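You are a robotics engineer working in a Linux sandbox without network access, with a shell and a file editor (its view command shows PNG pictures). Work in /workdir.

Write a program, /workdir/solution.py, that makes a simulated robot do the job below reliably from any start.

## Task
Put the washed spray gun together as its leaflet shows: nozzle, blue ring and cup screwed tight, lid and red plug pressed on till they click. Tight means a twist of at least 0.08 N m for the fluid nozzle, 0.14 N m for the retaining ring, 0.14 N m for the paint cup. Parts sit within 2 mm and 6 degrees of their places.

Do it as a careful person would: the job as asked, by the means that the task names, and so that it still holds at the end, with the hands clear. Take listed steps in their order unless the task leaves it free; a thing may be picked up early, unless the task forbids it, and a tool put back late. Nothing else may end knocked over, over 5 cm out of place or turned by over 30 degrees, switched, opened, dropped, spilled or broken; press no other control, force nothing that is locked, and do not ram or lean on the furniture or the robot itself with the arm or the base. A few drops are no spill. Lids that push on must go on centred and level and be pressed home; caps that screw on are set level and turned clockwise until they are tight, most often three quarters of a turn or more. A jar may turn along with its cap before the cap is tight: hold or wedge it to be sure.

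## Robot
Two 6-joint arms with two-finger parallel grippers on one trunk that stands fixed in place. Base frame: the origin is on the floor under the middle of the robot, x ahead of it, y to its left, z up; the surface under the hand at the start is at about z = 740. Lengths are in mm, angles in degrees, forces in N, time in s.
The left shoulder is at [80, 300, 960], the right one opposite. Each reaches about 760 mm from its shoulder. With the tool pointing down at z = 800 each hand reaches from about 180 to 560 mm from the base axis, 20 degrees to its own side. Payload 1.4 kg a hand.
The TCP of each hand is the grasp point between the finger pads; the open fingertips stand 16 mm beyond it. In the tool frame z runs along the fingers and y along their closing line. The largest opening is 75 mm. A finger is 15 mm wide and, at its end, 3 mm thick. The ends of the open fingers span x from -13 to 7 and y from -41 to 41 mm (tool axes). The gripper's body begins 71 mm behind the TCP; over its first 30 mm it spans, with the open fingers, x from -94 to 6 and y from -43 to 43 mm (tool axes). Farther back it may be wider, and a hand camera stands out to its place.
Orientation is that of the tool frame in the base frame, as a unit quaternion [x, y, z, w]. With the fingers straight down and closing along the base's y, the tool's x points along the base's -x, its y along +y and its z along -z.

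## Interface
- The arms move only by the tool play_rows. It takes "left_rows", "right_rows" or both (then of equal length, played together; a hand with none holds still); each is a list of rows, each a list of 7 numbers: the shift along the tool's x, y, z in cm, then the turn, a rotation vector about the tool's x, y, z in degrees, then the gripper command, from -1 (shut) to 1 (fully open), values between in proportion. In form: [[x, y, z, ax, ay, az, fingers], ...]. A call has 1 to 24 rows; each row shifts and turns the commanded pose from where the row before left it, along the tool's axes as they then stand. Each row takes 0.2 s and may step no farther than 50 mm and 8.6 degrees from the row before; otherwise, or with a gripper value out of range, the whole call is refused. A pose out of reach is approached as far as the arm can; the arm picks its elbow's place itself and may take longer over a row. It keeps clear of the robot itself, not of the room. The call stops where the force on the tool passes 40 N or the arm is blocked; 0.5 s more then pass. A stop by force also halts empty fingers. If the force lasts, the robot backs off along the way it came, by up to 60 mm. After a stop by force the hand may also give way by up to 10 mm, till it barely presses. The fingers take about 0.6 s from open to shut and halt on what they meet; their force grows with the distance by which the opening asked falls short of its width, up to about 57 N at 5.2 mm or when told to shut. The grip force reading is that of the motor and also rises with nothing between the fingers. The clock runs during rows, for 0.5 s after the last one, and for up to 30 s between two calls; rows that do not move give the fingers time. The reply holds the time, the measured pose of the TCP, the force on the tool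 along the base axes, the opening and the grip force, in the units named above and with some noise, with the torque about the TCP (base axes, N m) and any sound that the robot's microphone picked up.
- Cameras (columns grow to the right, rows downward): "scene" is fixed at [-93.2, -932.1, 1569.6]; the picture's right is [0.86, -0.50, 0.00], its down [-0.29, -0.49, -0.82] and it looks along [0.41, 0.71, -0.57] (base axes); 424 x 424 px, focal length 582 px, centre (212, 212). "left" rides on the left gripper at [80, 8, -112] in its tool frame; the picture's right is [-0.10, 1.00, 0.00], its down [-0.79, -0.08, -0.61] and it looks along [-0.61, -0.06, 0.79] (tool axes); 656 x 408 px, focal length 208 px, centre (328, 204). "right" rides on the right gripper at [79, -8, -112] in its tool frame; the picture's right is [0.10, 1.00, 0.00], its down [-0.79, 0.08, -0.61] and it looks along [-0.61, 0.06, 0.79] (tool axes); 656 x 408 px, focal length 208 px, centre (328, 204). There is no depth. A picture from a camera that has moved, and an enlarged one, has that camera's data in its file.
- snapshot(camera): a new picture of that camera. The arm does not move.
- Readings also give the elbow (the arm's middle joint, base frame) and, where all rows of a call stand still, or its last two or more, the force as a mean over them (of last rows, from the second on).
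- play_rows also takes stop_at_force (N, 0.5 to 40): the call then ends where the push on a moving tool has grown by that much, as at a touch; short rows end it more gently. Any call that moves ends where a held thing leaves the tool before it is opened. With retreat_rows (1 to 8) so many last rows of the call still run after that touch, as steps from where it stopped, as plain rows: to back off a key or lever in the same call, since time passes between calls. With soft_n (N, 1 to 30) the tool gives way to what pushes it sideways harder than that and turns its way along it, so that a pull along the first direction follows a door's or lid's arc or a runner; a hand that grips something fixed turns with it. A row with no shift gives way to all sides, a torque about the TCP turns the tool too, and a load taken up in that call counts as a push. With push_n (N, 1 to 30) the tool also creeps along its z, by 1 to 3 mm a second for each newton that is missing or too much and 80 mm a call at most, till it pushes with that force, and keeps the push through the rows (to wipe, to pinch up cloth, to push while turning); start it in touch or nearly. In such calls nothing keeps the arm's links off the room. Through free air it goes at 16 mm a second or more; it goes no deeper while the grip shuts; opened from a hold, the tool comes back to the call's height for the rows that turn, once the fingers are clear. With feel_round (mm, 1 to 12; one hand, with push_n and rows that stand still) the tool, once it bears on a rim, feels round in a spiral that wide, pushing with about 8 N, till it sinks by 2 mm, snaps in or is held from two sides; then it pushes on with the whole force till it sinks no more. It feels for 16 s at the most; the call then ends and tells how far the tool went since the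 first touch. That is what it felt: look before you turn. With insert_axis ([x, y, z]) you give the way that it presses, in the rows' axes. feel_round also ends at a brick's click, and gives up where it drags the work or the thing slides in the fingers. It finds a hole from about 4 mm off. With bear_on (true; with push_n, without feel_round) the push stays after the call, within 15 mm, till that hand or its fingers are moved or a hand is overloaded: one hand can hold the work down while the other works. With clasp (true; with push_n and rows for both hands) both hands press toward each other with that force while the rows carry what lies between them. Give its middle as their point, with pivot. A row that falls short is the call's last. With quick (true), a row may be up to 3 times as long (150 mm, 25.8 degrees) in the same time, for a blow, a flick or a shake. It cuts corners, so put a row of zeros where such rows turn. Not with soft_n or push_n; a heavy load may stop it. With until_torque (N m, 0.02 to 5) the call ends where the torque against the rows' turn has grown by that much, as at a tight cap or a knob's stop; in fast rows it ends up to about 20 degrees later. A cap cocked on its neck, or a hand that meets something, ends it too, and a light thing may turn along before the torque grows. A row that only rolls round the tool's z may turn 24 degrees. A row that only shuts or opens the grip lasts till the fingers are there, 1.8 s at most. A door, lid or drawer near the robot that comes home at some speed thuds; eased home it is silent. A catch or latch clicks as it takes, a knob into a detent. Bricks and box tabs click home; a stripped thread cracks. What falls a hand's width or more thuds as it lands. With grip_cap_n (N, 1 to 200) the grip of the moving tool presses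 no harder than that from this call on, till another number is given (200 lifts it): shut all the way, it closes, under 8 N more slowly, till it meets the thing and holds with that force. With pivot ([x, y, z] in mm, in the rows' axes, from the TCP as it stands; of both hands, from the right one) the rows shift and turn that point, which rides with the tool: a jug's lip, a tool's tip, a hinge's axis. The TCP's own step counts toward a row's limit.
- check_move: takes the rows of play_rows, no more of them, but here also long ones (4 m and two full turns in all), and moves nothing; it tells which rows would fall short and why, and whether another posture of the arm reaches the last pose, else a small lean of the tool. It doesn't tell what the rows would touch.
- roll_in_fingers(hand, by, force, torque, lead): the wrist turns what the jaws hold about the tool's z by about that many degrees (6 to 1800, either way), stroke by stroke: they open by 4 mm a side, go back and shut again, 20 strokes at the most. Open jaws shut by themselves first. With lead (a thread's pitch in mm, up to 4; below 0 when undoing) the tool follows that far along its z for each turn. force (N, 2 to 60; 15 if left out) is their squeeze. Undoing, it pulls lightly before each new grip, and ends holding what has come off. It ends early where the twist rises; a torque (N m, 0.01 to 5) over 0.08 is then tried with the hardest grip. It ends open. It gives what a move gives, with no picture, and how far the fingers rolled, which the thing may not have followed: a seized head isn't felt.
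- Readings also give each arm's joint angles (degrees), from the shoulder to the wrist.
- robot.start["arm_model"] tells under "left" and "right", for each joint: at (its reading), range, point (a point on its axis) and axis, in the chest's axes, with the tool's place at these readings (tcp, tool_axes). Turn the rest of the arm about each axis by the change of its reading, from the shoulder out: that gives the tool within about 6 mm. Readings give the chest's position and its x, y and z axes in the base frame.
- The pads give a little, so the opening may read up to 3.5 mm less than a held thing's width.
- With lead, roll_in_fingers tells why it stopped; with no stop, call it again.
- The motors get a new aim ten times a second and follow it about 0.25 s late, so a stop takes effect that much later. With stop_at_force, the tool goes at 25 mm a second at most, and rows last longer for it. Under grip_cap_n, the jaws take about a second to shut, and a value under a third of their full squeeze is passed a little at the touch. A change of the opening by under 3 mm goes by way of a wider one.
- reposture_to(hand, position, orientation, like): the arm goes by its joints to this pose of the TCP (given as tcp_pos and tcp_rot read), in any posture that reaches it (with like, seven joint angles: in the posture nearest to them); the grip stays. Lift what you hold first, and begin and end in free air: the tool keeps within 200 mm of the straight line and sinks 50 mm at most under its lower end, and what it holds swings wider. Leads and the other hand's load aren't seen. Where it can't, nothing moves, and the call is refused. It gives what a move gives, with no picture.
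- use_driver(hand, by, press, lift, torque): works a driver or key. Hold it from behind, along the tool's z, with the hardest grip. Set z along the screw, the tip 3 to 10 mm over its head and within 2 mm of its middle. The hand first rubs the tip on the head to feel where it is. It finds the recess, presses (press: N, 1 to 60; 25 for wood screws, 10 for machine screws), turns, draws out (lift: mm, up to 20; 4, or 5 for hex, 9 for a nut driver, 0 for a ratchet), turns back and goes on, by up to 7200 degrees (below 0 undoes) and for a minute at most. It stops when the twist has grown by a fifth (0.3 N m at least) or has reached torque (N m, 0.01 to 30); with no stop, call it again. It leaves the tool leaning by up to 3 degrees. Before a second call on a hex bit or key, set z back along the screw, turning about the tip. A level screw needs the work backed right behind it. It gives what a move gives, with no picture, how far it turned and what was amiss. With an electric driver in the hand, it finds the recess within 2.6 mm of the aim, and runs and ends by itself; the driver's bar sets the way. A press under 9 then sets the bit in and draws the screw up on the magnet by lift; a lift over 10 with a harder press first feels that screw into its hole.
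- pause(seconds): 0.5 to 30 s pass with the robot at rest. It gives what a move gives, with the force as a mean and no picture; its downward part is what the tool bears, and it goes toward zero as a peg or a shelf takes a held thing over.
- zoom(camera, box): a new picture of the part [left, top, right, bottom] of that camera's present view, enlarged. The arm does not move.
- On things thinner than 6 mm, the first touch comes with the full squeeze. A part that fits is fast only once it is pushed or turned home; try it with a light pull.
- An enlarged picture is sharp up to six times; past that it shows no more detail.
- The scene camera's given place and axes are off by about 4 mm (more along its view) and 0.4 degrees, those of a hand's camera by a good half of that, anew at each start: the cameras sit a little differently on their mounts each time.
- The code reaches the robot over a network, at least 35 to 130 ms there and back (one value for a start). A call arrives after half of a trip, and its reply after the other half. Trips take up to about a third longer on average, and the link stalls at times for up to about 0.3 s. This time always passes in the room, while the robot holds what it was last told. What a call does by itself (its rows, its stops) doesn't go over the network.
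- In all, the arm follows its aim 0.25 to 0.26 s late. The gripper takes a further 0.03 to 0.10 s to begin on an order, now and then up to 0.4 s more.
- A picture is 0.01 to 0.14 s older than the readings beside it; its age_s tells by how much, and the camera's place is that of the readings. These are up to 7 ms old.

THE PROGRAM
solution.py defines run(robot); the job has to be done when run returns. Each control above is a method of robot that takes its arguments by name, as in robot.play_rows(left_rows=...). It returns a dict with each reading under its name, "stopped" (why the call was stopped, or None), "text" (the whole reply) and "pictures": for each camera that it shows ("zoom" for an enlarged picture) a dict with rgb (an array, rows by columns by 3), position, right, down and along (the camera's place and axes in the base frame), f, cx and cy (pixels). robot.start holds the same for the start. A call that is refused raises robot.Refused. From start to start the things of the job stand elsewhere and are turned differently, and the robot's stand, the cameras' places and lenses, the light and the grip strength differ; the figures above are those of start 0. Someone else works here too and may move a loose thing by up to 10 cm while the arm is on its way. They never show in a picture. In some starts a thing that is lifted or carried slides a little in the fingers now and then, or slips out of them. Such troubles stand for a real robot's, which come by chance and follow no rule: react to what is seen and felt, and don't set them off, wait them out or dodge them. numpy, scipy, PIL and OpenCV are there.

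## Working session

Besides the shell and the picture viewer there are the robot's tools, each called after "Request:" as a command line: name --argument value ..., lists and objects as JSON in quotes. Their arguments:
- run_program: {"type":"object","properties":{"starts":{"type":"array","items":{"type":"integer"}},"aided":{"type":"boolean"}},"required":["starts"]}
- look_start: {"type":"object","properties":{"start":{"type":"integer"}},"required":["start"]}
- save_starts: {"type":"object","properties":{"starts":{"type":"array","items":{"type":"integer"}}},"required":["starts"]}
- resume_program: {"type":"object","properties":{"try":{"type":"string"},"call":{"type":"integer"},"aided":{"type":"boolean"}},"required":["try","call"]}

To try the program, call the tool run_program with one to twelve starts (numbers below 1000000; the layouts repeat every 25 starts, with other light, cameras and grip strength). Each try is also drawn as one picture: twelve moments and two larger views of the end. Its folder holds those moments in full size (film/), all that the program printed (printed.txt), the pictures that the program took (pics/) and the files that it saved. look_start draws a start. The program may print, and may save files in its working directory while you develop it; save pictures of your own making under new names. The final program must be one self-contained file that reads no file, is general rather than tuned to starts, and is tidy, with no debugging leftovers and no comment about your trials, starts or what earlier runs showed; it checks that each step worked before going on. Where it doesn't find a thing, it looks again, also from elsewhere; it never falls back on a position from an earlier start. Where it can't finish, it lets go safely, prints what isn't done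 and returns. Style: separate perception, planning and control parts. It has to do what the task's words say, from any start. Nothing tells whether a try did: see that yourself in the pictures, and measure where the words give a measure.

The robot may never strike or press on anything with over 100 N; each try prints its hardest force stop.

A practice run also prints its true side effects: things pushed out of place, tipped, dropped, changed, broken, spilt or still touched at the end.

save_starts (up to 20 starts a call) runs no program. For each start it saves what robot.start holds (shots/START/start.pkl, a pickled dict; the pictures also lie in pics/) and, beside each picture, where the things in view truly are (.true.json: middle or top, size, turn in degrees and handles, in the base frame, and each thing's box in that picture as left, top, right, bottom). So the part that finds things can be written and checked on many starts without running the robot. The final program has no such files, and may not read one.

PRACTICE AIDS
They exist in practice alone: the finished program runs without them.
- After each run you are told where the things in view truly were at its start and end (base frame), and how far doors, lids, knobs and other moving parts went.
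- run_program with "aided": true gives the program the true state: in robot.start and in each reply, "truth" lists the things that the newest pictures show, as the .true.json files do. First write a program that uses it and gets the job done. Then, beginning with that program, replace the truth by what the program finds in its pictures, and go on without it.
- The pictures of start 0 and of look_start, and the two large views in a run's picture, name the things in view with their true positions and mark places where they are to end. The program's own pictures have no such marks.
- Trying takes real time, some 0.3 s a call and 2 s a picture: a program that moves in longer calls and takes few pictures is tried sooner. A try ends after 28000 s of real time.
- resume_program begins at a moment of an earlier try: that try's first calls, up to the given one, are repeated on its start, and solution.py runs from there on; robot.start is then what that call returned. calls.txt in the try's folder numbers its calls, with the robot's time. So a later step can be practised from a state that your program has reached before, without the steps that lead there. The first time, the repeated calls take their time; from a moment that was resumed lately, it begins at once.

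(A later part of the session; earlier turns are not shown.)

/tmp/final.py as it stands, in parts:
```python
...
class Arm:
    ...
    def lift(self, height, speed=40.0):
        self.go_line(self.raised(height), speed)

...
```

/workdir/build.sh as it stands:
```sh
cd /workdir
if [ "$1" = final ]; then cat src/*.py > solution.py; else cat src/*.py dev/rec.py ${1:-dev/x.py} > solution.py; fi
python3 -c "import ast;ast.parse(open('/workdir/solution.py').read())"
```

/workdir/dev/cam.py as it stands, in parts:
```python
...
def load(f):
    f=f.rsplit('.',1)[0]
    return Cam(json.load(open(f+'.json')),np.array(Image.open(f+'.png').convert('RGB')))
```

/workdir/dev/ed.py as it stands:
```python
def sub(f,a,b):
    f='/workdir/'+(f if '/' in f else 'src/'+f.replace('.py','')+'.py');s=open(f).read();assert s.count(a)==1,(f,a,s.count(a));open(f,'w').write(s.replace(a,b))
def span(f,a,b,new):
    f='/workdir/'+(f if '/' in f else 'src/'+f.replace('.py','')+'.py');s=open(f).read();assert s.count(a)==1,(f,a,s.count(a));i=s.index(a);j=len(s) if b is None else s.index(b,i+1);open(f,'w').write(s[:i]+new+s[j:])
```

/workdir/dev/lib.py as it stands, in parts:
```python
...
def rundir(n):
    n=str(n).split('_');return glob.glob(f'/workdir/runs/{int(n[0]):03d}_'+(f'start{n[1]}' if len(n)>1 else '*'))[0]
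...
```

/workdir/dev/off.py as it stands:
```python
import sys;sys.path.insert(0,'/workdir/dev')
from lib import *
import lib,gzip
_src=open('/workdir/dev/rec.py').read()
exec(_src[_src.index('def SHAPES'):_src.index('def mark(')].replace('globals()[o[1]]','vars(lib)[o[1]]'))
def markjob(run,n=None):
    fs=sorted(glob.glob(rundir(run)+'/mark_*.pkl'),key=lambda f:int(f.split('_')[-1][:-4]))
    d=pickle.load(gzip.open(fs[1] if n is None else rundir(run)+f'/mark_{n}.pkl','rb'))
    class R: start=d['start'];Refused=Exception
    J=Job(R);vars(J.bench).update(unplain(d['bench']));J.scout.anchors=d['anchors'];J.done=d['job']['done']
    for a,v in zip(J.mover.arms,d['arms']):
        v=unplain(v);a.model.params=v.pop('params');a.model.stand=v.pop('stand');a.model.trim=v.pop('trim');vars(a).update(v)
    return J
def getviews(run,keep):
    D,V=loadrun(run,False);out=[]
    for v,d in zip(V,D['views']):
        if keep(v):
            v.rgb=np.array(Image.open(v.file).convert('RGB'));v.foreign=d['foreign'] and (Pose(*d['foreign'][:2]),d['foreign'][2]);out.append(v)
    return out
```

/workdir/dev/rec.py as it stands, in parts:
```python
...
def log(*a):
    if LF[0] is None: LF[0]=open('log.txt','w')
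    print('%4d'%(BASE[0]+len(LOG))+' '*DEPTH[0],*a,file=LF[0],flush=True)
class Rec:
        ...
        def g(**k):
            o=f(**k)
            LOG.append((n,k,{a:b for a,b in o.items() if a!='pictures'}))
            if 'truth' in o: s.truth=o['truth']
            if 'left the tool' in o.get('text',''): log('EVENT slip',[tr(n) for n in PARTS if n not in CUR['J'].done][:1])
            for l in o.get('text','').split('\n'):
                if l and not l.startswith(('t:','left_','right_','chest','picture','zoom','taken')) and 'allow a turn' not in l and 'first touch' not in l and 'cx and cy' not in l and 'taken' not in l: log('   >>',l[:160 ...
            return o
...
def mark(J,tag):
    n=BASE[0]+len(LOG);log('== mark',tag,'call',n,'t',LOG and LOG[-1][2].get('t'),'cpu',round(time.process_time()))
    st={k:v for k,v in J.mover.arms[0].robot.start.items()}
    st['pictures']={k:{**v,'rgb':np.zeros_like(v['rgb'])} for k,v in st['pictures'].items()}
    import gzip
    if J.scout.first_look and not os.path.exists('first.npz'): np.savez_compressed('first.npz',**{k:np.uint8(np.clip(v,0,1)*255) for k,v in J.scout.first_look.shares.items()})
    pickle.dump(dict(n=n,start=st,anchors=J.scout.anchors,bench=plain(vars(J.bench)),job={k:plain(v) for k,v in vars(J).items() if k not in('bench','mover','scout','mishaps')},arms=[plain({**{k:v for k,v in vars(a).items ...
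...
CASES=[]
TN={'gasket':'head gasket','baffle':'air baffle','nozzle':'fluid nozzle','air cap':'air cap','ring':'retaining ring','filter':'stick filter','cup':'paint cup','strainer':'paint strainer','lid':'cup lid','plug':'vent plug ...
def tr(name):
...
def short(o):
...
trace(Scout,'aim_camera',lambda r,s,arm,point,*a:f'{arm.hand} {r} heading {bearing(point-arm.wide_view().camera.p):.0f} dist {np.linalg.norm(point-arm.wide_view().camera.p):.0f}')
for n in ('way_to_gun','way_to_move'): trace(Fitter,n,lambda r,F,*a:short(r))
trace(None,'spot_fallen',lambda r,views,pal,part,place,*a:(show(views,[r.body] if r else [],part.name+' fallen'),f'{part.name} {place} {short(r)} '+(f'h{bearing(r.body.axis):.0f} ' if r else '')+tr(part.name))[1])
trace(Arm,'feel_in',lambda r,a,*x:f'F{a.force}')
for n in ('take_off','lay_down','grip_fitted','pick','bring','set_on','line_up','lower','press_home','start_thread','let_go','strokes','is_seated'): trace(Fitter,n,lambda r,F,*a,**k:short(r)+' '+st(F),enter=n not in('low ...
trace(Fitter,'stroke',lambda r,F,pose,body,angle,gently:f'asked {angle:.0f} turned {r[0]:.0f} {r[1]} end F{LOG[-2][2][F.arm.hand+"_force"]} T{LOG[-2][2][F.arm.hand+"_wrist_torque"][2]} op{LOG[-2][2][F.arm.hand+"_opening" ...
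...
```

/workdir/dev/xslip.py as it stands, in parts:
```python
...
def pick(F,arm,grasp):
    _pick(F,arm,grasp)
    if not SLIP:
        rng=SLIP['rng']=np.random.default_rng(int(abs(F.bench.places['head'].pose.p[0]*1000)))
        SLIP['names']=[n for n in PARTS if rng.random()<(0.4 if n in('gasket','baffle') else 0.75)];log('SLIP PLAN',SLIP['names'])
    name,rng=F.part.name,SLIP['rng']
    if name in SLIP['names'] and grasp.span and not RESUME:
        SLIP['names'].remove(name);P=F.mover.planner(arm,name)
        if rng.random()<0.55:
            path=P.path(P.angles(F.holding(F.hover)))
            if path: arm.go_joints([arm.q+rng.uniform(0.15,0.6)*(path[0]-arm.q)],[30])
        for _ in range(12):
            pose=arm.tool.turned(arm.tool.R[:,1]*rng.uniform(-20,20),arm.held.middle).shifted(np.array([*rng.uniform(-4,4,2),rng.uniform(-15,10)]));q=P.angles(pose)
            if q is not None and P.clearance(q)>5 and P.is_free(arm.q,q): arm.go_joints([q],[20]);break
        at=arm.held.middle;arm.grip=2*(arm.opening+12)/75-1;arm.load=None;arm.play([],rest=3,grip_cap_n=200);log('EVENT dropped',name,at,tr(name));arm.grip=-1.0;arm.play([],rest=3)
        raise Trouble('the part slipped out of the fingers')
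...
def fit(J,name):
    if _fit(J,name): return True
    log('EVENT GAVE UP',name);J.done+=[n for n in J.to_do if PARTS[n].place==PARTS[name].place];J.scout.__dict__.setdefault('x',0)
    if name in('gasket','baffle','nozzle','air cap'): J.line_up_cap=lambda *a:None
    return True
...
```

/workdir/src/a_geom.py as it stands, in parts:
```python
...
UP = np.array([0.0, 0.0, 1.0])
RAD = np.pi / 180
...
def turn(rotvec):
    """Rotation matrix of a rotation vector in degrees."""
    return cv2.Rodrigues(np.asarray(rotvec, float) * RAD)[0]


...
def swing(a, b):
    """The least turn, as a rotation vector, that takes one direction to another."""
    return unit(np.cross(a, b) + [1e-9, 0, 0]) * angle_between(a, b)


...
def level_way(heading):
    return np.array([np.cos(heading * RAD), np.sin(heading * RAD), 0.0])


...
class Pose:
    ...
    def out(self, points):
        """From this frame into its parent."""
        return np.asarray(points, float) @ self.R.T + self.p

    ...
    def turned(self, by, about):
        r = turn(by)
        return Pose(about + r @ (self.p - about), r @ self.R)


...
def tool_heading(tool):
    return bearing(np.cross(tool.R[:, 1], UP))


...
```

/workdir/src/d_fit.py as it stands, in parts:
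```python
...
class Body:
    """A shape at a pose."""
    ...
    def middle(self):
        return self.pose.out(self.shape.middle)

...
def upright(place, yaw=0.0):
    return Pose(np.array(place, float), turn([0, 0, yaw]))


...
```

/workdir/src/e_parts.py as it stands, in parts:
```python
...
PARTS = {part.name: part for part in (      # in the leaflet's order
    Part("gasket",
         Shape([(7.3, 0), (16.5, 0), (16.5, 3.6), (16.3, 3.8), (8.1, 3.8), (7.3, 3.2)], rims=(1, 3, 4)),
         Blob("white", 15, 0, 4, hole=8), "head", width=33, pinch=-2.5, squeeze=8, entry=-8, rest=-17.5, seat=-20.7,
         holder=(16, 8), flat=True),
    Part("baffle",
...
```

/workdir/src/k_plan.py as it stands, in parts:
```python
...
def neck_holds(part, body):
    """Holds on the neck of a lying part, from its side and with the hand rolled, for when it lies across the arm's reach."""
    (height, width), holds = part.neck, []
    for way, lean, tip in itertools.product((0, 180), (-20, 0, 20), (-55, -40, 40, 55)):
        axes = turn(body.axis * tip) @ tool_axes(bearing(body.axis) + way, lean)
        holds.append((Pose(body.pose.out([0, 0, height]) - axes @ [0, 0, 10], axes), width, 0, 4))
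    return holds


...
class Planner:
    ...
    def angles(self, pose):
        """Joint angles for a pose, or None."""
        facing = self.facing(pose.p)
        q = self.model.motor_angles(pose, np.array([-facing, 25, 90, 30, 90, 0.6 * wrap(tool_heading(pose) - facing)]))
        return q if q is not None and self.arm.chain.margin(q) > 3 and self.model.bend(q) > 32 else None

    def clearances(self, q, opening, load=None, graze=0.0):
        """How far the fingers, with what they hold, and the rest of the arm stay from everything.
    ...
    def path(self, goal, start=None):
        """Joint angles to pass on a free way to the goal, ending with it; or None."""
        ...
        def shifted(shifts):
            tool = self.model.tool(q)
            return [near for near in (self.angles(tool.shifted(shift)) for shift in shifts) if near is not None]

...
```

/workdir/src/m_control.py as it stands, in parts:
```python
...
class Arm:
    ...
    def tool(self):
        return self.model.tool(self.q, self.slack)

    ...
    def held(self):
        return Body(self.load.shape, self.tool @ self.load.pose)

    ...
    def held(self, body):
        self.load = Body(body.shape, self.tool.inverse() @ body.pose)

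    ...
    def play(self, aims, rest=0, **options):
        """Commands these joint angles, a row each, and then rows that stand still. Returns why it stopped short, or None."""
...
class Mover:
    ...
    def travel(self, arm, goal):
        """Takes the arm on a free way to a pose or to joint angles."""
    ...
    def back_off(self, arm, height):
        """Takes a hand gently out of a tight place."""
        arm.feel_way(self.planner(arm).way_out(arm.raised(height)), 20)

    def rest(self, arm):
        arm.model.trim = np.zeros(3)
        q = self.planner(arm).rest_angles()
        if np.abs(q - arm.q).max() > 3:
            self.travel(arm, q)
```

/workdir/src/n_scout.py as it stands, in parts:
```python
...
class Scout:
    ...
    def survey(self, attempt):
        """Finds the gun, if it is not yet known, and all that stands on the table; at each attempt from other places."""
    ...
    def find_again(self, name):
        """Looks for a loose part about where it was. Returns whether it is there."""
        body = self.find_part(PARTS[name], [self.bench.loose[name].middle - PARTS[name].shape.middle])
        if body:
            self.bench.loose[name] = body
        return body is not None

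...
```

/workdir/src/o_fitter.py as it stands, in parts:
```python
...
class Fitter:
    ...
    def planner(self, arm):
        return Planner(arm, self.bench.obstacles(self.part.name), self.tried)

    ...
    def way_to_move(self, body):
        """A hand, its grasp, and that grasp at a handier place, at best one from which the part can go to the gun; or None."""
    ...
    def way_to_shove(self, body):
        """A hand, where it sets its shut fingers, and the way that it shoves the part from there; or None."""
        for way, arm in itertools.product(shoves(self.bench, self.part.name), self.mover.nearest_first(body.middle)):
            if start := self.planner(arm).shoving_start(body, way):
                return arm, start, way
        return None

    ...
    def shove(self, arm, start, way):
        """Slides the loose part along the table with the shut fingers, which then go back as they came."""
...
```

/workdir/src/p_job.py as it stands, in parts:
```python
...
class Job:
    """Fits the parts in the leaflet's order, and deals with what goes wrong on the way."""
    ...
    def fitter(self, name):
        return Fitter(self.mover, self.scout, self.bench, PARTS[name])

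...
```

```bash
cd /workdir && cat > dev/xhard.py <<'E'
RESUME=None
H={}
def plan(J):
    rng=H['rng']=np.random.default_rng(int(abs(J.bench.places['head'].pose.p[0]*1000)));g=J.bench.gun
    kind=rng.random()
    if kind<0.3:
        H['todo']={n:g.out([rng.choice([-50,128]),rng.uniform(-12,12),0]) if rng.random()<0.6 else g.out([rng.uniform(0,90),rng.choice([-65,65]),0]) for n in rng.choice(['baffle','nozzle','air cap','ring'],2,replace=False)};skip='inlet'
    else:
        H['todo']={n:g.out([rng.uniform(-110,-70),rng.uniform(-15,15),0]) for n in rng.choice(['filter','strainer','lid','plug','plug'],2,replace=False)};skip='head'
        if kind>0.6: H['todo']['cup']=np.array([rng.uniform(680,715),g.p[1]+rng.uniform(-90,-40),0])
    J.done+=[n for n in PARTS if PARTS[n].place==skip];J.line_up_cap=lambda *a:None;H['phase']={};log('SLIP PLAN',{str(k):v[:2].round() for k,v in H['todo'].items()})
_fetch=Job.fetch
def fetch(J,F,attempt):
    global shoves
    name,rng,b=F.part.name,H['rng'],J.bench
    if name not in H['todo'] or H['phase'].get(name,0)>1: return _fetch(J,F,attempt)
    target=H['todo'][name];H['phase'][name]=H['phase'].get(name,0)+1
    if H['phase'][name]==1:
        _fetch(J,F,attempt);arm=F.arm;P=J.mover.planner(arm);best=None
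        for _ in range(500):
            pose=arm.tool.turned(UP*rng.uniform(-50,50),arm.held.middle)
            tilt=level_way(tool_heading(pose)+(0 if name=='cup' else rng.uniform(0,360)))*(rng.choice([-40,40]) if name=='cup' else rng.uniform(0,45))
            pose=pose.turned(tilt,arm.held.middle);body=Body(arm.held.shape,pose@arm.load.pose)
            at=target+rng.uniform(30,110)*level_way(rng.uniform(0,360)) if name!='cup' else target+[rng.uniform(-130,-90),rng.uniform(-20,20),0]
            pose=pose.shifted([*(at-body.middle)[:2],b.table+12-body.lowest]);q=P.angles(pose);d=np.linalg.norm((at-target)[:2])
            if q is not None and (not best or d<best[0]) and min(P.clearances(q,arm.opening+12,arm.load))>6 and P.path(q): best=d,q
        if not best: log('EVENT no spot');H['phase'][name]=9;return
        J.mover.travel(arm,best[1]);at=arm.held.middle;arm.grip=2*(arm.opening+12)/75-1;arm.load=None;arm.play([],rest=5,grip_cap_n=200);log('EVENT dropped',name,at)
        b.loose[name]=Body(F.part.shape,upright([*at[:2],b.table]));J.mover.back_off(arm,50);J.mover.rest(arm);F.origin=None
        if not J.scout.find_again(name): b.loose.pop(name);J.scout.survey(1)
        H['phase'][name]=2
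    for _ in range(2):
        if name not in b.loose: break
        way=(target-b.loose[name].middle)*[1,1,0];far=np.linalg.norm(way)
        if far<15: break
        old=shoves;shoves=lambda *a:[turn(UP*t)@way*k*min(1,90/far) for k in (1,.75,.5) for t in (0,15,-15)]
        try: m=F.way_to_shove(b.loose[name])
        finally: shoves=old
        if not m: break
        log('EVENT harness shove',name,b.loose[name].middle,m[2]);F.shove(*m)
        if not J.scout.find_again(name): b.loose.pop(name);J.scout.survey(2)
        log('EVENT now',name,short(b.loose.get(name)),name in b.loose and b.loose[name].middle)
    F.tried=[];mark(J,'hard '+name)
    return _fetch(J,F,attempt)
Job.fetch=fetch
_keep=Job.keep_trying
def keep(J,verb,step,fitter,attempts): return _keep(J,verb,step,fitter,min(attempts,5))
Job.keep_trying=keep
_fit=Job.fit
def fit(J,name):
    if not H: plan(J);return True
    if name==[n for n in PARTS if n in H['todo']][-1]:
        J.done+=[n for n in list(PARTS)[list(PARTS).index(name)+1:] if n not in J.done]
    if _fit(J,name): return True
    log('EVENT GAVE UP',name);J.done+=J.to_do
    return True
Job.fit=fit
E
python3 - <<'E'
import sys;sys.path.insert(0,'/workdir/dev')
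from ed import *
sub('dev/rec.py',"for n in ('way_to_gun','way_to_move'):","for n in ('way_to_gun','way_to_move','way_to_shove'):")
sub('dev/rec.py',"for n in ('take_off','lay_down',","for n in ('shove','take_off','lay_down',")
E
cat > dev/tcup.py <<'E'
import sys;sys.path.insert(0,'/workdir/dev')
from off import *
def sh(g): return (round(tool_heading(g.pose)),g.pose.R[:,2].round(2),round(np.degrees(np.arcsin(g.pose.R[2,1]))),round(g.opening),g.lift.round())
def lying(name,p,h,t=90):
    b=Body(PARTS[name].shape,upright(np.array(p,float)));return Body(b.shape,b.pose.turned(swing(UP,np.sin(t*RAD)*level_way(h)+np.cos(t*RAD)*UP),b.pose.p))
J=markjob('53_205',1146 if 0 else sorted(int(f.split('_')[-1][:-4]) for f in glob.glob(rundir('53_205')+'/mark_*.pkl'))[-1]);b=J.bench;b.unknown=[];b.clutter=[o for o in b.clutter if o.pose.p[0]<680]
for p,h in (([716,-212,759],-85),([680,30,759],90),([680,110,759],-70),([740,-120,759],100),([700,-100,759],60),([760,-300,759],80))[int(sys.argv[1])::2]:
    body=b.loose['cup']=lying('cup',p,h);F=J.fitter('cup');t=time.time();r=F.way_to_move(body)
    print(body.middle.round(),h,r and (r[0].hand,sh(r[1]),r[2].body.middle.round(),sh(r[2])),round(time.time()-t))
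    if not r: r=F.way_to_shove(body);print('  shove',r and (r[0].hand,sh(r[1]),r[2].round()),round(time.time()-t))
E
(python3 dev/tcup.py 0 > /tmp/c1.txt 2>&1 & python3 dev/tcup.py 1 > /tmp/c2.txt 2>&1; wait); cat /tmp/c1.txt /tmp/c2.txt
```

```text
[ 720. -254.  759.] -85 ('right', (95, array([ 0.57,  0.39, -0.72]), -40, 34, array([-36.,  -3.,  43.])), array([ 410., -210.,  759.]), (89, array([ 0.61,  0.34, -0.72]), -40, 34, array([-36.,   0.,  43.]))) 3
[695.  70. 759.] -70 ('left', (-70, array([ 0.84, -0.06, -0.54]), 55, 34, array([-42., -15.,  31.])), array([350.,  30., 759.]), (-43, array([ 0.77,  0.33, -0.54]), 55, 34, array([-30., -33.,  31.]))) 2
[721. -63. 759.] 60 None 8
  shove None 63
[680.  72. 759.] 90 ('left', (90, array([ 0.6 , -0.34, -0.72]), -40, 34, array([-34.,   0.,  40.])), array([350.,  30., 759.]), (-3, array([-0.37, -0.59, -0.72]), -40, 34, array([ 2., 34., 40.]))) 2
[733. -78. 759.] 100 None 8
  shove None 63
[ 767. -258.  759.] 80 None 7
  shove None 54
```

```bash
cd /workdir && python3 - <<'E'
import sys;sys.path.insert(0,'/workdir/dev')
from ed import *
sub('k_plan','''    for way, lean, tip in itertools.product((0, 180), (-20, 0, 20), (-55, -40, 40, 55)):
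''','''    clear_of_body = [(0, 25), (0, 45), (180, 20), (180, 0), (180, -20), (180, -40)]
    for (way, lean), tip in itertools.product(clear_of_body, (-56, -42, -25, 25, 42, 56)):
''')
E
(python3 dev/tcup.py 0 > /tmp/c1.txt 2>&1 & python3 dev/tcup.py 1 > /tmp/c2.txt 2>&1; wait); cat /tmp/c1.txt /tmp/c2.txt; sh build.sh dev/xhard.py
```

```text
[ 720. -254.  759.] -85 ('right', (95, array([ 0.6,  0.4, -0.7]), -42, 34, array([-37.,  -3.,  42.])), array([ 410., -210.,  759.]), (89, array([ 0.63,  0.34, -0.7 ]), -42, 34, array([-37.,   0.,  42.]))) 3
[695.  70. 759.] -70 ('left', (-70, array([ 0.69, -0.5 , -0.53]), 42, 34, array([-36., -13.,  42.])), array([350.,  30., 759.]), (-43, array([ 0.84, -0.14, -0.53]), 42, 34, array([-26., -28.,  42.]))) 2
[721. -63. 759.] 60 ('right', (60, array([ 0.61,  0.46, -0.64]), -25, 34, array([-21.,  12.,  53.])), array([350., -30., 759.]), (43, array([ 0.72,  0.26, -0.64]), -25, 34, array([-17.,  18.,  53.]))) 2
[680.  72. 759.] 90 ('left', (-90, array([ 0.63, -0.34, -0.7 ]), 42, 34, array([-37.,   0.,  42.])), array([350.,  30., 759.]), (-143, array([ 0.11, -0.71, -0.7 ]), 42, 34, array([-23.,  30.,  42.]))) 2
[733. -78. 759.] 100 None 8
  shove None 67
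[ 767. -258.  759.] 80 None 8
  shove None 57
```

Request:
run_program --starts '[300,301,302,303,304,305,306,307]'

```text
start 300: the program ran to its end; ended at 158 s after 81 calls; force stops 0; side effects: none; picture: runs/056_start300/film.png
truly, at the start (base frame, mm): head gasket middle [455.0, 142.0, 758.0], turned -90.0 degrees; air baffle middle [368.0, 195.0, 744.0], turned -90.0 degrees; air cap middle [609.0, 91.0, 757.0], turned -103.0 degrees; stick filter middle [535.0, -235.0, 765.0], turned -90.0 degrees; paint strainer middle [372.0, -153.0, 750.0], turned -53.0 degrees; fluid nozzle middle [651.0, 167.0, 751.0], turned -76.0 degrees; retaining ring middle [553.0, 162.0, 752.0], turned -94.0 degrees; paint cup middle [535.0, -290.0, 790.0], turned -90.0 degrees; cup lid middle [330.0, -319.0, 751.0], turned -71.0 degrees; vent plug middle [620.0, -225.0, 755.0], turned -90.0 degrees; holly diamond middle [500.0, 300.0, 746.0], turned -7.0 degrees; walnut diamond middle [495.0, 370.0, 746.0], turned 5.0 degrees; walnut diamond middle [610.0, 300.0, 746.0], turned 3.0 degrees; holly diamond middle [605.0, 370.0, 746.0], turned -4.0 degrees; padauk square middle [705.0, 295.0, 746.0], turned -95.0 degrees; candle stand top middle [590.0, 545.0, 753.0], turned -90.0 degrees
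truly, at the end (base frame, mm): head gasket middle [455.0, 142.0, 758.0], turned -90.0 degrees; air baffle middle [368.0, 195.0, 744.0], turned -90.0 degrees; air cap middle [609.0, 91.0, 757.0], turned -103.0 degrees; stick filter middle [535.0, -235.0, 765.0], turned -90.0 degrees; paint strainer middle [372.0, -153.0, 750.0], turned -53.0 degrees; fluid nozzle middle [651.0, 167.0, 751.0], turned -76.0 degrees; retaining ring middle [553.0, 162.0, 752.0], turned -94.0 degrees; paint cup middle [535.0, -290.0, 790.0], turned -90.0 degrees; cup lid middle [330.0, -319.0, 751.0], turned -71.0 degrees; vent plug middle [620.0, -225.0, 755.0], turned -90.0 degrees; walnut diamond middle [495.0, 370.0, 746.0], turned 5.0 degrees; holly diamond middle [500.0, 300.0, 746.0], turned -7.0 degrees; holly diamond middle [605.0, 370.0, 746.0], turned -4.0 degrees; walnut diamond middle [610.0, 300.0, 746.0], turned 3.0 degrees; candle stand top middle [590.0, 545.0, 753.0], turned -90.0 degrees
Could not fit the gasket: Can't get local object 'plan.<locals>.<lambda>'
Could not fit the gasket: Can't get local object 'plan.<locals>.<lambda>'
Could not fit the gasket: Can't get local object 'plan.<locals>.<lambda>'
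Could not fit the gasket: Can't get local object 'plan.<locals>.<lambda>'
Could not fit the gasket: Can't get local object 'plan.<locals>.<lambda>'
done 10

start 301: the program ran to its end; ended at 160 s after 80 calls; force stops 0; side effects: none; picture: runs/056_start301/film.png
truly, at the start (base frame, mm): head gasket middle [455.0, 142.0, 758.0], turned -90.0 degrees; air baffle middle [381.0, 163.0, 744.0], turned -104.0 degrees; air cap middle [569.0, 129.0, 757.0], turned -80.0 degrees; stick filter middle [535.0, -235.0, 765.0], turned -90.0 degrees; paint strainer middle [331.0, -219.0, 750.0], turned -86.0 degrees; fluid nozzle middle [511.0, 225.0, 751.0], turned -83.0 degrees; retaining ring middle [605.0, 232.0, 752.0], turned -81.0 degrees; paint cup middle [535.0, -290.0, 790.0], turned -90.0 degrees; cup lid middle [360.0, -335.0, 751.0], turned -95.0 degrees; vent plug middle [620.0, -225.0, 755.0], turned -90.0 degrees; holly diamond middle [500.0, 300.0, 746.0], turned -7.0 degrees; walnut diamond middle [495.0, 370.0, 746.0], turned 5.0 degrees; walnut diamond middle [610.0, 300.0, 746.0], turned 3.0 degrees; holly diamond middle [605.0, 370.0, 746.0], turned -4.0 degrees; padauk square middle [705.0, 295.0, 746.0], turned -95.0 degrees; candle stand top middle [590.0, 545.0, 753.0], turned -90.0 degrees
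truly, at the end (base frame, mm): head gasket middle [455.0, 142.0, 758.0], turned -90.0 degrees; air baffle middle [381.0, 163.0, 744.0], turned -104.0 degrees; air cap middle [569.0, 129.0, 757.0], turned -80.0 degrees; stick filter middle [535.0, -235.0, 765.0], turned -90.0 degrees; paint strainer middle [331.0, -219.0, 750.0], turned -86.0 degrees; fluid nozzle middle [511.0, 225.0, 751.0], turned -83.0 degrees; retaining ring middle [605.0, 232.0, 752.0], turned -81.0 degrees; paint cup middle [535.0, -290.0, 790.0], turned -90.0 degrees; cup lid middle [360.0, -335.0, 751.0], turned -95.0 degrees; vent plug middle [620.0, -225.0, 755.0], turned -90.0 degrees; walnut diamond middle [495.0, 370.0, 746.0], turned 5.0 degrees; holly diamond middle [500.0, 300.0, 746.0], turned -7.0 degrees; holly diamond middle [605.0, 370.0, 746.0], turned -4.0 degrees; walnut diamond middle [610.0, 300.0, 746.0], turned 3.0 degrees; candle stand top middle [590.0, 545.0, 753.0], turned -90.0 degrees
Could not fit the gasket: Can't get local object 'plan.<locals>.<lambda>'
Could not fit the gasket: Can't get local object 'plan.<locals>.<lambda>'
Could not fit the gasket: Can't get local object 'plan.<locals>.<lambda>'
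Could not fit the gasket: Can't get local object 'plan.<locals>.<lambda>'
Could not fit the gasket: Can't get local object 'plan.<locals>.<lambda>'
done 10

start 302: the program ran to its end; ended at 159 s after 79 calls; force stops 0; side effects: none; picture: runs/056_start302/film.png
truly, at the start (base frame, mm): head gasket middle [455.0, 142.0, 758.0], turned -90.0 degrees; air baffle middle [342.0, 75.0, 744.0], turned -121.0 degrees; air cap middle [520.0, 122.0, 757.0], turned -121.0 degrees; stick filter middle [535.0, -235.0, 765.0], turned -90.0 degrees; paint strainer middle [411.0, -245.0, 750.0], turned -89.0 degrees; fluid nozzle middle [523.0, 252.0, 751.0], turned -90.0 degrees; retaining ring middle [608.0, 123.0, 752.0], turned -123.0 degrees; paint cup middle [535.0, -290.0, 790.0], turned -90.0 degrees; cup lid middle [331.0, -303.0, 751.0], turned -83.0 degrees; vent plug middle [620.0, -225.0, 755.0], turned -90.0 degrees; holly diamond middle [500.0, 300.0, 746.0], turned -7.0 degrees; walnut diamond middle [495.0, 370.0, 746.0], turned 5.0 degrees; walnut diamond middle [610.0, 300.0, 746.0], turned 3.0 degrees; holly diamond middle [605.0, 370.0, 746.0], turned -4.0 degrees; padauk square middle [705.0, 295.0, 746.0], turned -95.0 degrees; candle stand top middle [590.0, 545.0, 753.0], turned -90.0 degrees
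truly, at the end (base frame, mm): head gasket middle [455.0, 142.0, 758.0], turned -90.0 degrees; air baffle middle [342.0, 75.0, 744.0], turned -121.0 degrees; air cap middle [520.0, 122.0, 757.0], turned -121.0 degrees; stick filter middle [535.0, -235.0, 765.0], turned -90.0 degrees; paint strainer middle [411.0, -245.0, 750.0], turned -89.0 degrees; fluid nozzle middle [523.0, 252.0, 751.0], turned -90.0 degrees; retaining ring middle [608.0, 123.0, 752.0], turned -123.0 degrees; paint cup middle [535.0, -290.0, 790.0], turned -90.0 degrees; cup lid middle [331.0, -303.0, 751.0], turned -83.0 degrees; vent plug middle [620.0, -225.0, 755.0], turned -90.0 degrees; walnut diamond middle [495.0, 370.0, 746.0], turned 5.0 degrees; holly diamond middle [500.0, 300.0, 746.0], turned -7.0 degrees; holly diamond middle [605.0, 370.0, 746.0], turned -4.0 degrees; walnut diamond middle [610.0, 300.0, 746.0], turned 3.0 degrees; candle stand top middle [590.0, 545.0, 753.0], turned -90.0 degrees
Could not fit the gasket: Can't get local object 'plan.<locals>.<lambda>'
Could not fit the gasket: Can't get local object 'plan.<locals>.<lambda>'
Could not fit the gasket: Can't get local object 'plan.<locals>.<lambda>'
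Could not fit the gasket: Can't get local object 'plan.<locals>.<lambda>'
Could not fit the gasket: Can't get local object 'plan.<locals>.<lambda>'
done 10

start 303: the program ran to its end; ended at 154 s after 78 calls; force stops 0; side effects: none; picture: runs/056_start303/film.png
truly, at the start (base frame, mm): head gasket middle [455.0, 142.0, 758.0], turned -90.0 degrees; air baffle middle [424.0, 82.0, 744.0], turned -81.0 degrees; air cap middle [565.0, 119.0, 757.0], turned -128.0 degrees; stick filter middle [535.0, -235.0, 765.0], turned -90.0 degrees; paint strainer middle [409.0, -179.0, 750.0], turned -114.0 degrees; fluid nozzle middle [506.0, 139.0, 751.0], turned -119.0 degrees; retaining ring middle [714.0, 126.0, 752.0], turned -115.0 degrees; paint cup middle [535.0, -290.0, 790.0], turned -90.0 degrees; cup lid middle [333.0, -321.0, 751.0], turned -63.0 degrees; vent plug middle [620.0, -225.0, 755.0], turned -90.0 degrees; holly diamond middle [500.0, 300.0, 746.0], turned -7.0 degrees; walnut diamond middle [495.0, 370.0, 746.0], turned 5.0 degrees; walnut diamond middle [610.0, 300.0, 746.0], turned 3.0 degrees; holly diamond middle [605.0, 370.0, 746.0], turned -4.0 degrees; padauk square middle [705.0, 295.0, 746.0], turned -95.0 degrees; candle stand top middle [590.0, 545.0, 753.0], turned -90.0 degrees
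truly, at the end (base frame, mm): head gasket middle [455.0, 142.0, 758.0], turned -90.0 degrees; air baffle middle [424.0, 82.0, 744.0], turned -81.0 degrees; air cap middle [565.0, 119.0, 757.0], turned -128.0 degrees; stick filter middle [535.0, -235.0, 765.0], turned -90.0 degrees; paint strainer middle [409.0, -179.0, 750.0], turned -114.0 degrees; fluid nozzle middle [506.0, 139.0, 751.0], turned -119.0 degrees; retaining ring middle [714.0, 126.0, 752.0], turned -115.0 degrees; paint cup middle [535.0, -290.0, 790.0], turned -90.0 degrees; cup lid middle [333.0, -321.0, 751.0], turned -63.0 degrees; vent plug middle [620.0, -225.0, 755.0], turned -90.0 degrees; walnut diamond middle [495.0, 370.0, 746.0], turned 5.0 degrees; holly diamond middle [500.0, 300.0, 746.0], turned -7.0 degrees; holly diamond middle [605.0, 370.0, 746.0], turned -4.0 degrees; walnut diamond middle [610.0, 300.0, 746.0], turned 3.0 degrees; candle stand top middle [590.0, 545.0, 753.0], turned -90.0 degrees
Could not fit the gasket: Can't get local object 'plan.<locals>.<lambda>'
Could not fit the gasket: Can't get local object 'plan.<locals>.<lambda>'
Could not fit the gasket: Can't get local object 'plan.<locals>.<lambda>'
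Could not fit the gasket: Can't get local object 'plan.<locals>.<lambda>'
Could not fit the gasket: Can't get local object 'plan.<locals>.<lambda>'
done 10

start 304: the program ran to its end; ended at 166 s after 80 calls; force stops 0; side effects: none; picture: runs/056_start304/film.png
truly, at the start (base frame, mm): head gasket middle [455.0, 142.0, 758.0], turned -90.0 degrees; air baffle middle [348.0, 183.0, 744.0], turned -57.0 degrees; air cap middle [605.0, 106.0, 757.0], turned -63.0 degrees; stick filter middle [535.0, -235.0, 765.0], turned -90.0 degrees; paint strainer middle [421.0, -142.0, 750.0], turned -103.0 degrees; fluid nozzle middle [599.0, 182.0, 751.0], turned -74.0 degrees; retaining ring middle [522.0, 114.0, 752.0], turned -119.0 degrees; paint cup middle [535.0, -290.0, 790.0], turned -90.0 degrees; cup lid middle [384.0, -254.0, 751.0], turned -95.0 degrees; vent plug middle [620.0, -225.0, 755.0], turned -90.0 degrees; holly diamond middle [500.0, 300.0, 746.0], turned -7.0 degrees; walnut diamond middle [495.0, 370.0, 746.0], turned 5.0 degrees; walnut diamond middle [610.0, 300.0, 746.0], turned 3.0 degrees; holly diamond middle [605.0, 370.0, 746.0], turned -4.0 degrees; padauk square middle [705.0, 295.0, 746.0], turned -95.0 degrees; candle stand top middle [590.0, 545.0, 753.0], turned -90.0 degrees
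truly, at the end (base frame, mm): head gasket middle [455.0, 142.0, 758.0], turned -90.0 degrees; air baffle middle [348.0, 183.0, 744.0], turned -57.0 degrees; air cap middle [605.0, 106.0, 757.0], turned -63.0 degrees; stick filter middle [535.0, -235.0, 765.0], turned -90.0 degrees; paint strainer middle [421.0, -142.0, 750.0], turned -103.0 degrees; fluid nozzle middle [599.0, 182.0, 751.0], turned -74.0 degrees; retaining ring middle [522.0, 114.0, 752.0], turned -119.0 degrees; paint cup middle [535.0, -290.0, 790.0], turned -90.0 degrees; cup lid middle [384.0, -254.0, 751.0], turned -95.0 degrees; vent plug middle [620.0, -225.0, 755.0], turned -90.0 degrees; walnut diamond middle [495.0, 370.0, 746.0], turned 5.0 degrees; holly diamond middle [500.0, 300.0, 746.0], turned -7.0 degrees; holly diamond middle [605.0, 370.0, 746.0], turned -4.0 degrees; walnut diamond middle [610.0, 300.0, 746.0], turned 3.0 degrees; candle stand top middle [590.0, 545.0, 753.0], turned -90.0 degrees
Could not fit the filter: Can't get local object 'plan.<locals>.<lambda>'
Could not fit the filter: Can't get local object 'plan.<locals>.<lambda>'
Could not fit the filter: Can't get local object 'plan.<locals>.<lambda>'
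Could not fit the filter: Can't get local object 'plan.<locals>.<lambda>'
Could not fit the filter: Can't get local object 'plan.<locals>.<lambda>'
done 10

start 305: the program ran to its end; ended at 152 s after 77 calls; force stops 0; side effects: none; picture: runs/056_start305/film.png
truly, at the start (base frame, mm): head gasket middle [455.0, 142.0, 758.0], turned -90.0 degrees; air baffle middle [340.0, 205.0, 744.0], turned -130.0 degrees; air cap middle [631.0, 118.0, 757.0], turned -99.0 degrees; stick filter middle [535.0, -235.0, 765.0], turned -90.0 degrees; paint strainer middle [331.0, -146.0, 750.0], turned -88.0 degrees; fluid nozzle middle [535.0, 191.0, 751.0], turned -117.0 degrees; retaining ring middle [543.0, 133.0, 752.0], turned -122.0 degrees; paint cup middle [535.0, -290.0, 790.0], turned -90.0 degrees; cup lid middle [421.0, -319.0, 751.0], turned -80.0 degrees; vent plug middle [620.0, -225.0, 755.0], turned -90.0 degrees; holly diamond middle [500.0, 300.0, 746.0], turned -7.0 degrees; walnut diamond middle [495.0, 370.0, 746.0], turned 5.0 degrees; walnut diamond middle [610.0, 300.0, 746.0], turned 3.0 degrees; holly diamond middle [605.0, 370.0, 746.0], turned -4.0 degrees; padauk square middle [705.0, 295.0, 746.0], turned -95.0 degrees; candle stand top middle [590.0, 545.0, 753.0], turned -90.0 degrees
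truly, at the end (base frame, mm): head gasket middle [455.0, 142.0, 758.0], turned -90.0 degrees; air baffle middle [340.0, 205.0, 744.0], turned -130.0 degrees; air cap middle [631.0, 118.0, 757.0], turned -99.0 degrees; stick filter middle [535.0, -235.0, 765.0], turned -90.0 degrees; paint strainer middle [331.0, -146.0, 750.0], turned -88.0 degrees; fluid nozzle middle [535.0, 191.0, 751.0], turned -117.0 degrees; retaining ring middle [543.0, 133.0, 752.0], turned -122.0 degrees; paint cup middle [535.0, -290.0, 790.0], turned -90.0 degrees; cup lid middle [421.0, -319.0, 751.0], turned -80.0 degrees; vent plug middle [620.0, -225.0, 755.0], turned -90.0 degrees; walnut diamond middle [495.0, 370.0, 746.0], turned 5.0 degrees; holly diamond middle [500.0, 300.0, 746.0], turned -7.0 degrees; holly diamond middle [605.0, 370.0, 746.0], turned -4.0 degrees; walnut diamond middle [610.0, 300.0, 746.0], turned 3.0 degrees; candle stand top middle [590.0, 545.0, 753.0], turned -90.0 degrees
Could not fit the filter: Can't get local object 'plan.<locals>.<lambda>'
Could not fit the filter: Can't get local object 'plan.<locals>.<lambda>'
Could not fit the filter: Can't get local object 'plan.<locals>.<lambda>'
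Could not fit the filter: Can't get local object 'plan.<locals>.<lambda>'
Could not fit the filter: Can't get local object 'plan.<locals>.<lambda>'
done 10

start 306: the program ran to its end; ended at 163 s after 80 calls; force stops 0; side effects: none; picture: runs/056_start306/film.png
truly, at the start (base frame, mm): head gasket middle [455.0, 142.0, 758.0], turned -90.0 degrees; air baffle middle [402.0, 216.0, 744.0], turned -77.0 degrees; air cap middle [533.0, 145.0, 757.0], turned -76.0 degrees; stick filter middle [535.0, -235.0, 765.0], turned -90.0 degrees; paint strainer middle [419.0, -193.0, 750.0], turned -87.0 degrees; fluid nozzle middle [401.0, 138.0, 751.0], turned -88.0 degrees; retaining ring middle [659.0, 169.0, 752.0], turned -87.0 degrees; paint cup middle [535.0, -290.0, 790.0], turned -90.0 degrees; cup lid middle [319.0, -276.0, 751.0], turned -94.0 degrees; vent plug middle [620.0, -225.0, 755.0], turned -90.0 degrees; holly diamond middle [500.0, 300.0, 746.0], turned -7.0 degrees; walnut diamond middle [495.0, 370.0, 746.0], turned 5.0 degrees; walnut diamond middle [610.0, 300.0, 746.0], turned 3.0 degrees; holly diamond middle [605.0, 370.0, 746.0], turned -4.0 degrees; padauk square middle [705.0, 295.0, 746.0], turned -95.0 degrees; candle stand top middle [590.0, 545.0, 753.0], turned -90.0 degrees
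truly, at the end (base frame, mm): head gasket middle [455.0, 142.0, 758.0], turned -90.0 degrees; air baffle middle [402.0, 216.0, 744.0], turned -77.0 degrees; air cap middle [533.0, 145.0, 757.0], turned -76.0 degrees; stick filter middle [535.0, -235.0, 765.0], turned -90.0 degrees; paint strainer middle [419.0, -193.0, 750.0], turned -87.0 degrees; fluid nozzle middle [401.0, 138.0, 751.0], turned -88.0 degrees; retaining ring middle [659.0, 169.0, 752.0], turned -87.0 degrees; paint cup middle [535.0, -290.0, 790.0], turned -90.0 degrees; cup lid middle [319.0, -276.0, 751.0], turned -94.0 degrees; vent plug middle [620.0, -225.0, 755.0], turned -90.0 degrees; walnut diamond middle [495.0, 370.0, 746.0], turned 5.0 degrees; holly diamond middle [500.0, 300.0, 746.0], turned -7.0 degrees; holly diamond middle [605.0, 370.0, 746.0], turned -4.0 degrees; walnut diamond middle [610.0, 300.0, 746.0], turned 3.0 degrees; candle stand top middle [590.0, 545.0, 753.0], turned -90.0 degrees
Could not fit the gasket: Can't get local object 'plan.<locals>.<lambda>'
Could not fit the gasket: Can't get local object 'plan.<locals>.<lambda>'
Could not fit the gasket: Can't get local object 'plan.<locals>.<lambda>'
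Could not fit the gasket: Can't get local object 'plan.<locals>.<lambda>'
Could not fit the gasket: Can't get local object 'plan.<locals>.<lambda>'
done 10

start 307: the program ran to its end; ended at 159 s after 80 calls; force stops 0; side effects: none; picture: runs/056_start307/film.png
truly, at the start (base frame, mm): head gasket middle [455.0, 142.0, 758.0], turned -90.0 degrees; air baffle middle [327.0, 80.0, 744.0], turned -64.0 degrees; air cap middle [571.0, 16.0, 757.0], turned -118.0 degrees; stick filter middle [535.0, -235.0, 765.0], turned -90.0 degrees; paint strainer middle [336.0, -120.0, 750.0], turned -83.0 degrees; fluid nozzle middle [638.0, 217.0, 751.0], turned -57.0 degrees; retaining ring middle [533.0, 119.0, 752.0], turned -99.0 degrees; paint cup middle [535.0, -290.0, 790.0], turned -90.0 degrees; cup lid middle [334.0, -257.0, 751.0], turned -64.0 degrees; vent plug middle [620.0, -225.0, 755.0], turned -90.0 degrees; holly diamond middle [500.0, 300.0, 746.0], turned -7.0 degrees; walnut diamond middle [495.0, 370.0, 746.0], turned 5.0 degrees; walnut diamond middle [610.0, 300.0, 746.0], turned 3.0 degrees; holly diamond middle [605.0, 370.0, 746.0], turned -4.0 degrees; padauk square middle [705.0, 295.0, 746.0], turned -95.0 degrees; candle stand top middle [590.0, 545.0, 753.0], turned -90.0 degrees
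truly, at the end (base frame, mm): head gasket middle [455.0, 142.0, 758.0], turned -90.0 degrees; air baffle middle [327.0, 80.0, 744.0], turned -64.0 degrees; air cap middle [571.0, 16.0, 757.0], turned -118.0 degrees; stick filter middle [535.0, -235.0, 765.0], turned -90.0 degrees; paint strainer middle [336.0, -120.0, 750.0], turned -83.0 degrees; fluid nozzle middle [638.0, 217.0, 751.0], turned -57.0 degrees; retaining ring middle [533.0, 119.0, 752.0], turned -99.0 degrees; paint cup middle [535.0, -290.0, 790.0], turned -90.0 degrees; cup lid middle [334.0, -257.0, 751.0], turned -64.0 degrees; vent plug middle [620.0, -225.0, 755.0], turned -90.0 degrees; walnut diamond middle [495.0, 370.0, 746.0], turned 5.0 degrees; holly diamond middle [500.0, 300.0, 746.0], turned -7.0 degrees; holly diamond middle [605.0, 370.0, 746.0], turned -4.0 degrees; walnut diamond middle [610.0, 300.0, 746.0], turned 3.0 degrees; candle stand top middle [590.0, 545.0, 753.0], turned -90.0 degrees
Could not fit the gasket: Can't get local object 'plan.<locals>.<lambda>'
Could not fit the gasket: Can't get local object 'plan.<locals>.<lambda>'
Could not fit the gasket: Can't get local object 'plan.<locals>.<lambda>'
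Could not fit the gasket: Can't get local object 'plan.<locals>.<lambda>'
Could not fit the gasket: Can't get local object 'plan.<locals>.<lambda>'
done 10
```

```bash
cd /workdir && python3 - <<'E'
import sys;sys.path.insert(0,'/workdir/dev')
from ed import *
sub('dev/xhard.py',"J.line_up_cap=lambda *a:None;","Job.line_up_cap=(lambda *a:None) if skip=='head' or 'air cap' not in H['todo'] and 'ring' not in H['todo'] else Job.line_up_cap;")
sub('dev/xhard.py',"H['todo']={n:g.out([rng.choice","H['todo']={str(n):g.out([rng.choice")
sub('dev/xhard.py',"H['todo']={n:g.out([rng.uniform(-110","H['todo']={str(n):g.out([rng.uniform(-110")
sub('dev/xhard.py',"*1000)));g=J.bench.gun","*1000))+7);g=J.bench.gun")
sub('dev/xhard.py',"if kind<0.3:","if kind<0.25:")
sub('dev/xhard.py',"if kind>0.6:","if kind>0.55:")
sub('dev/xhard.py',"""    if name==[n for n in PARTS if n in H['todo']][-1]:
        J.done+=[n for n in list(PARTS)[list(PARTS).index(name)+1:] if n not in J.done]
    if _fit(J,name): return True
""","""    if _fit(J,name):
        if name==[n for n in PARTS if n in H['todo']][-1]: J.done+=J.to_do;Job.line_up_cap=lambda *a:None
        return True
""")
sub('dev/xhard.py',"J.done+=J.to_do\n    return True","J.done+=J.to_do;Job.line_up_cap=lambda *a:None\n    return True")
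E
sh build.sh dev/xhard.py
```

```text
(no output)
```

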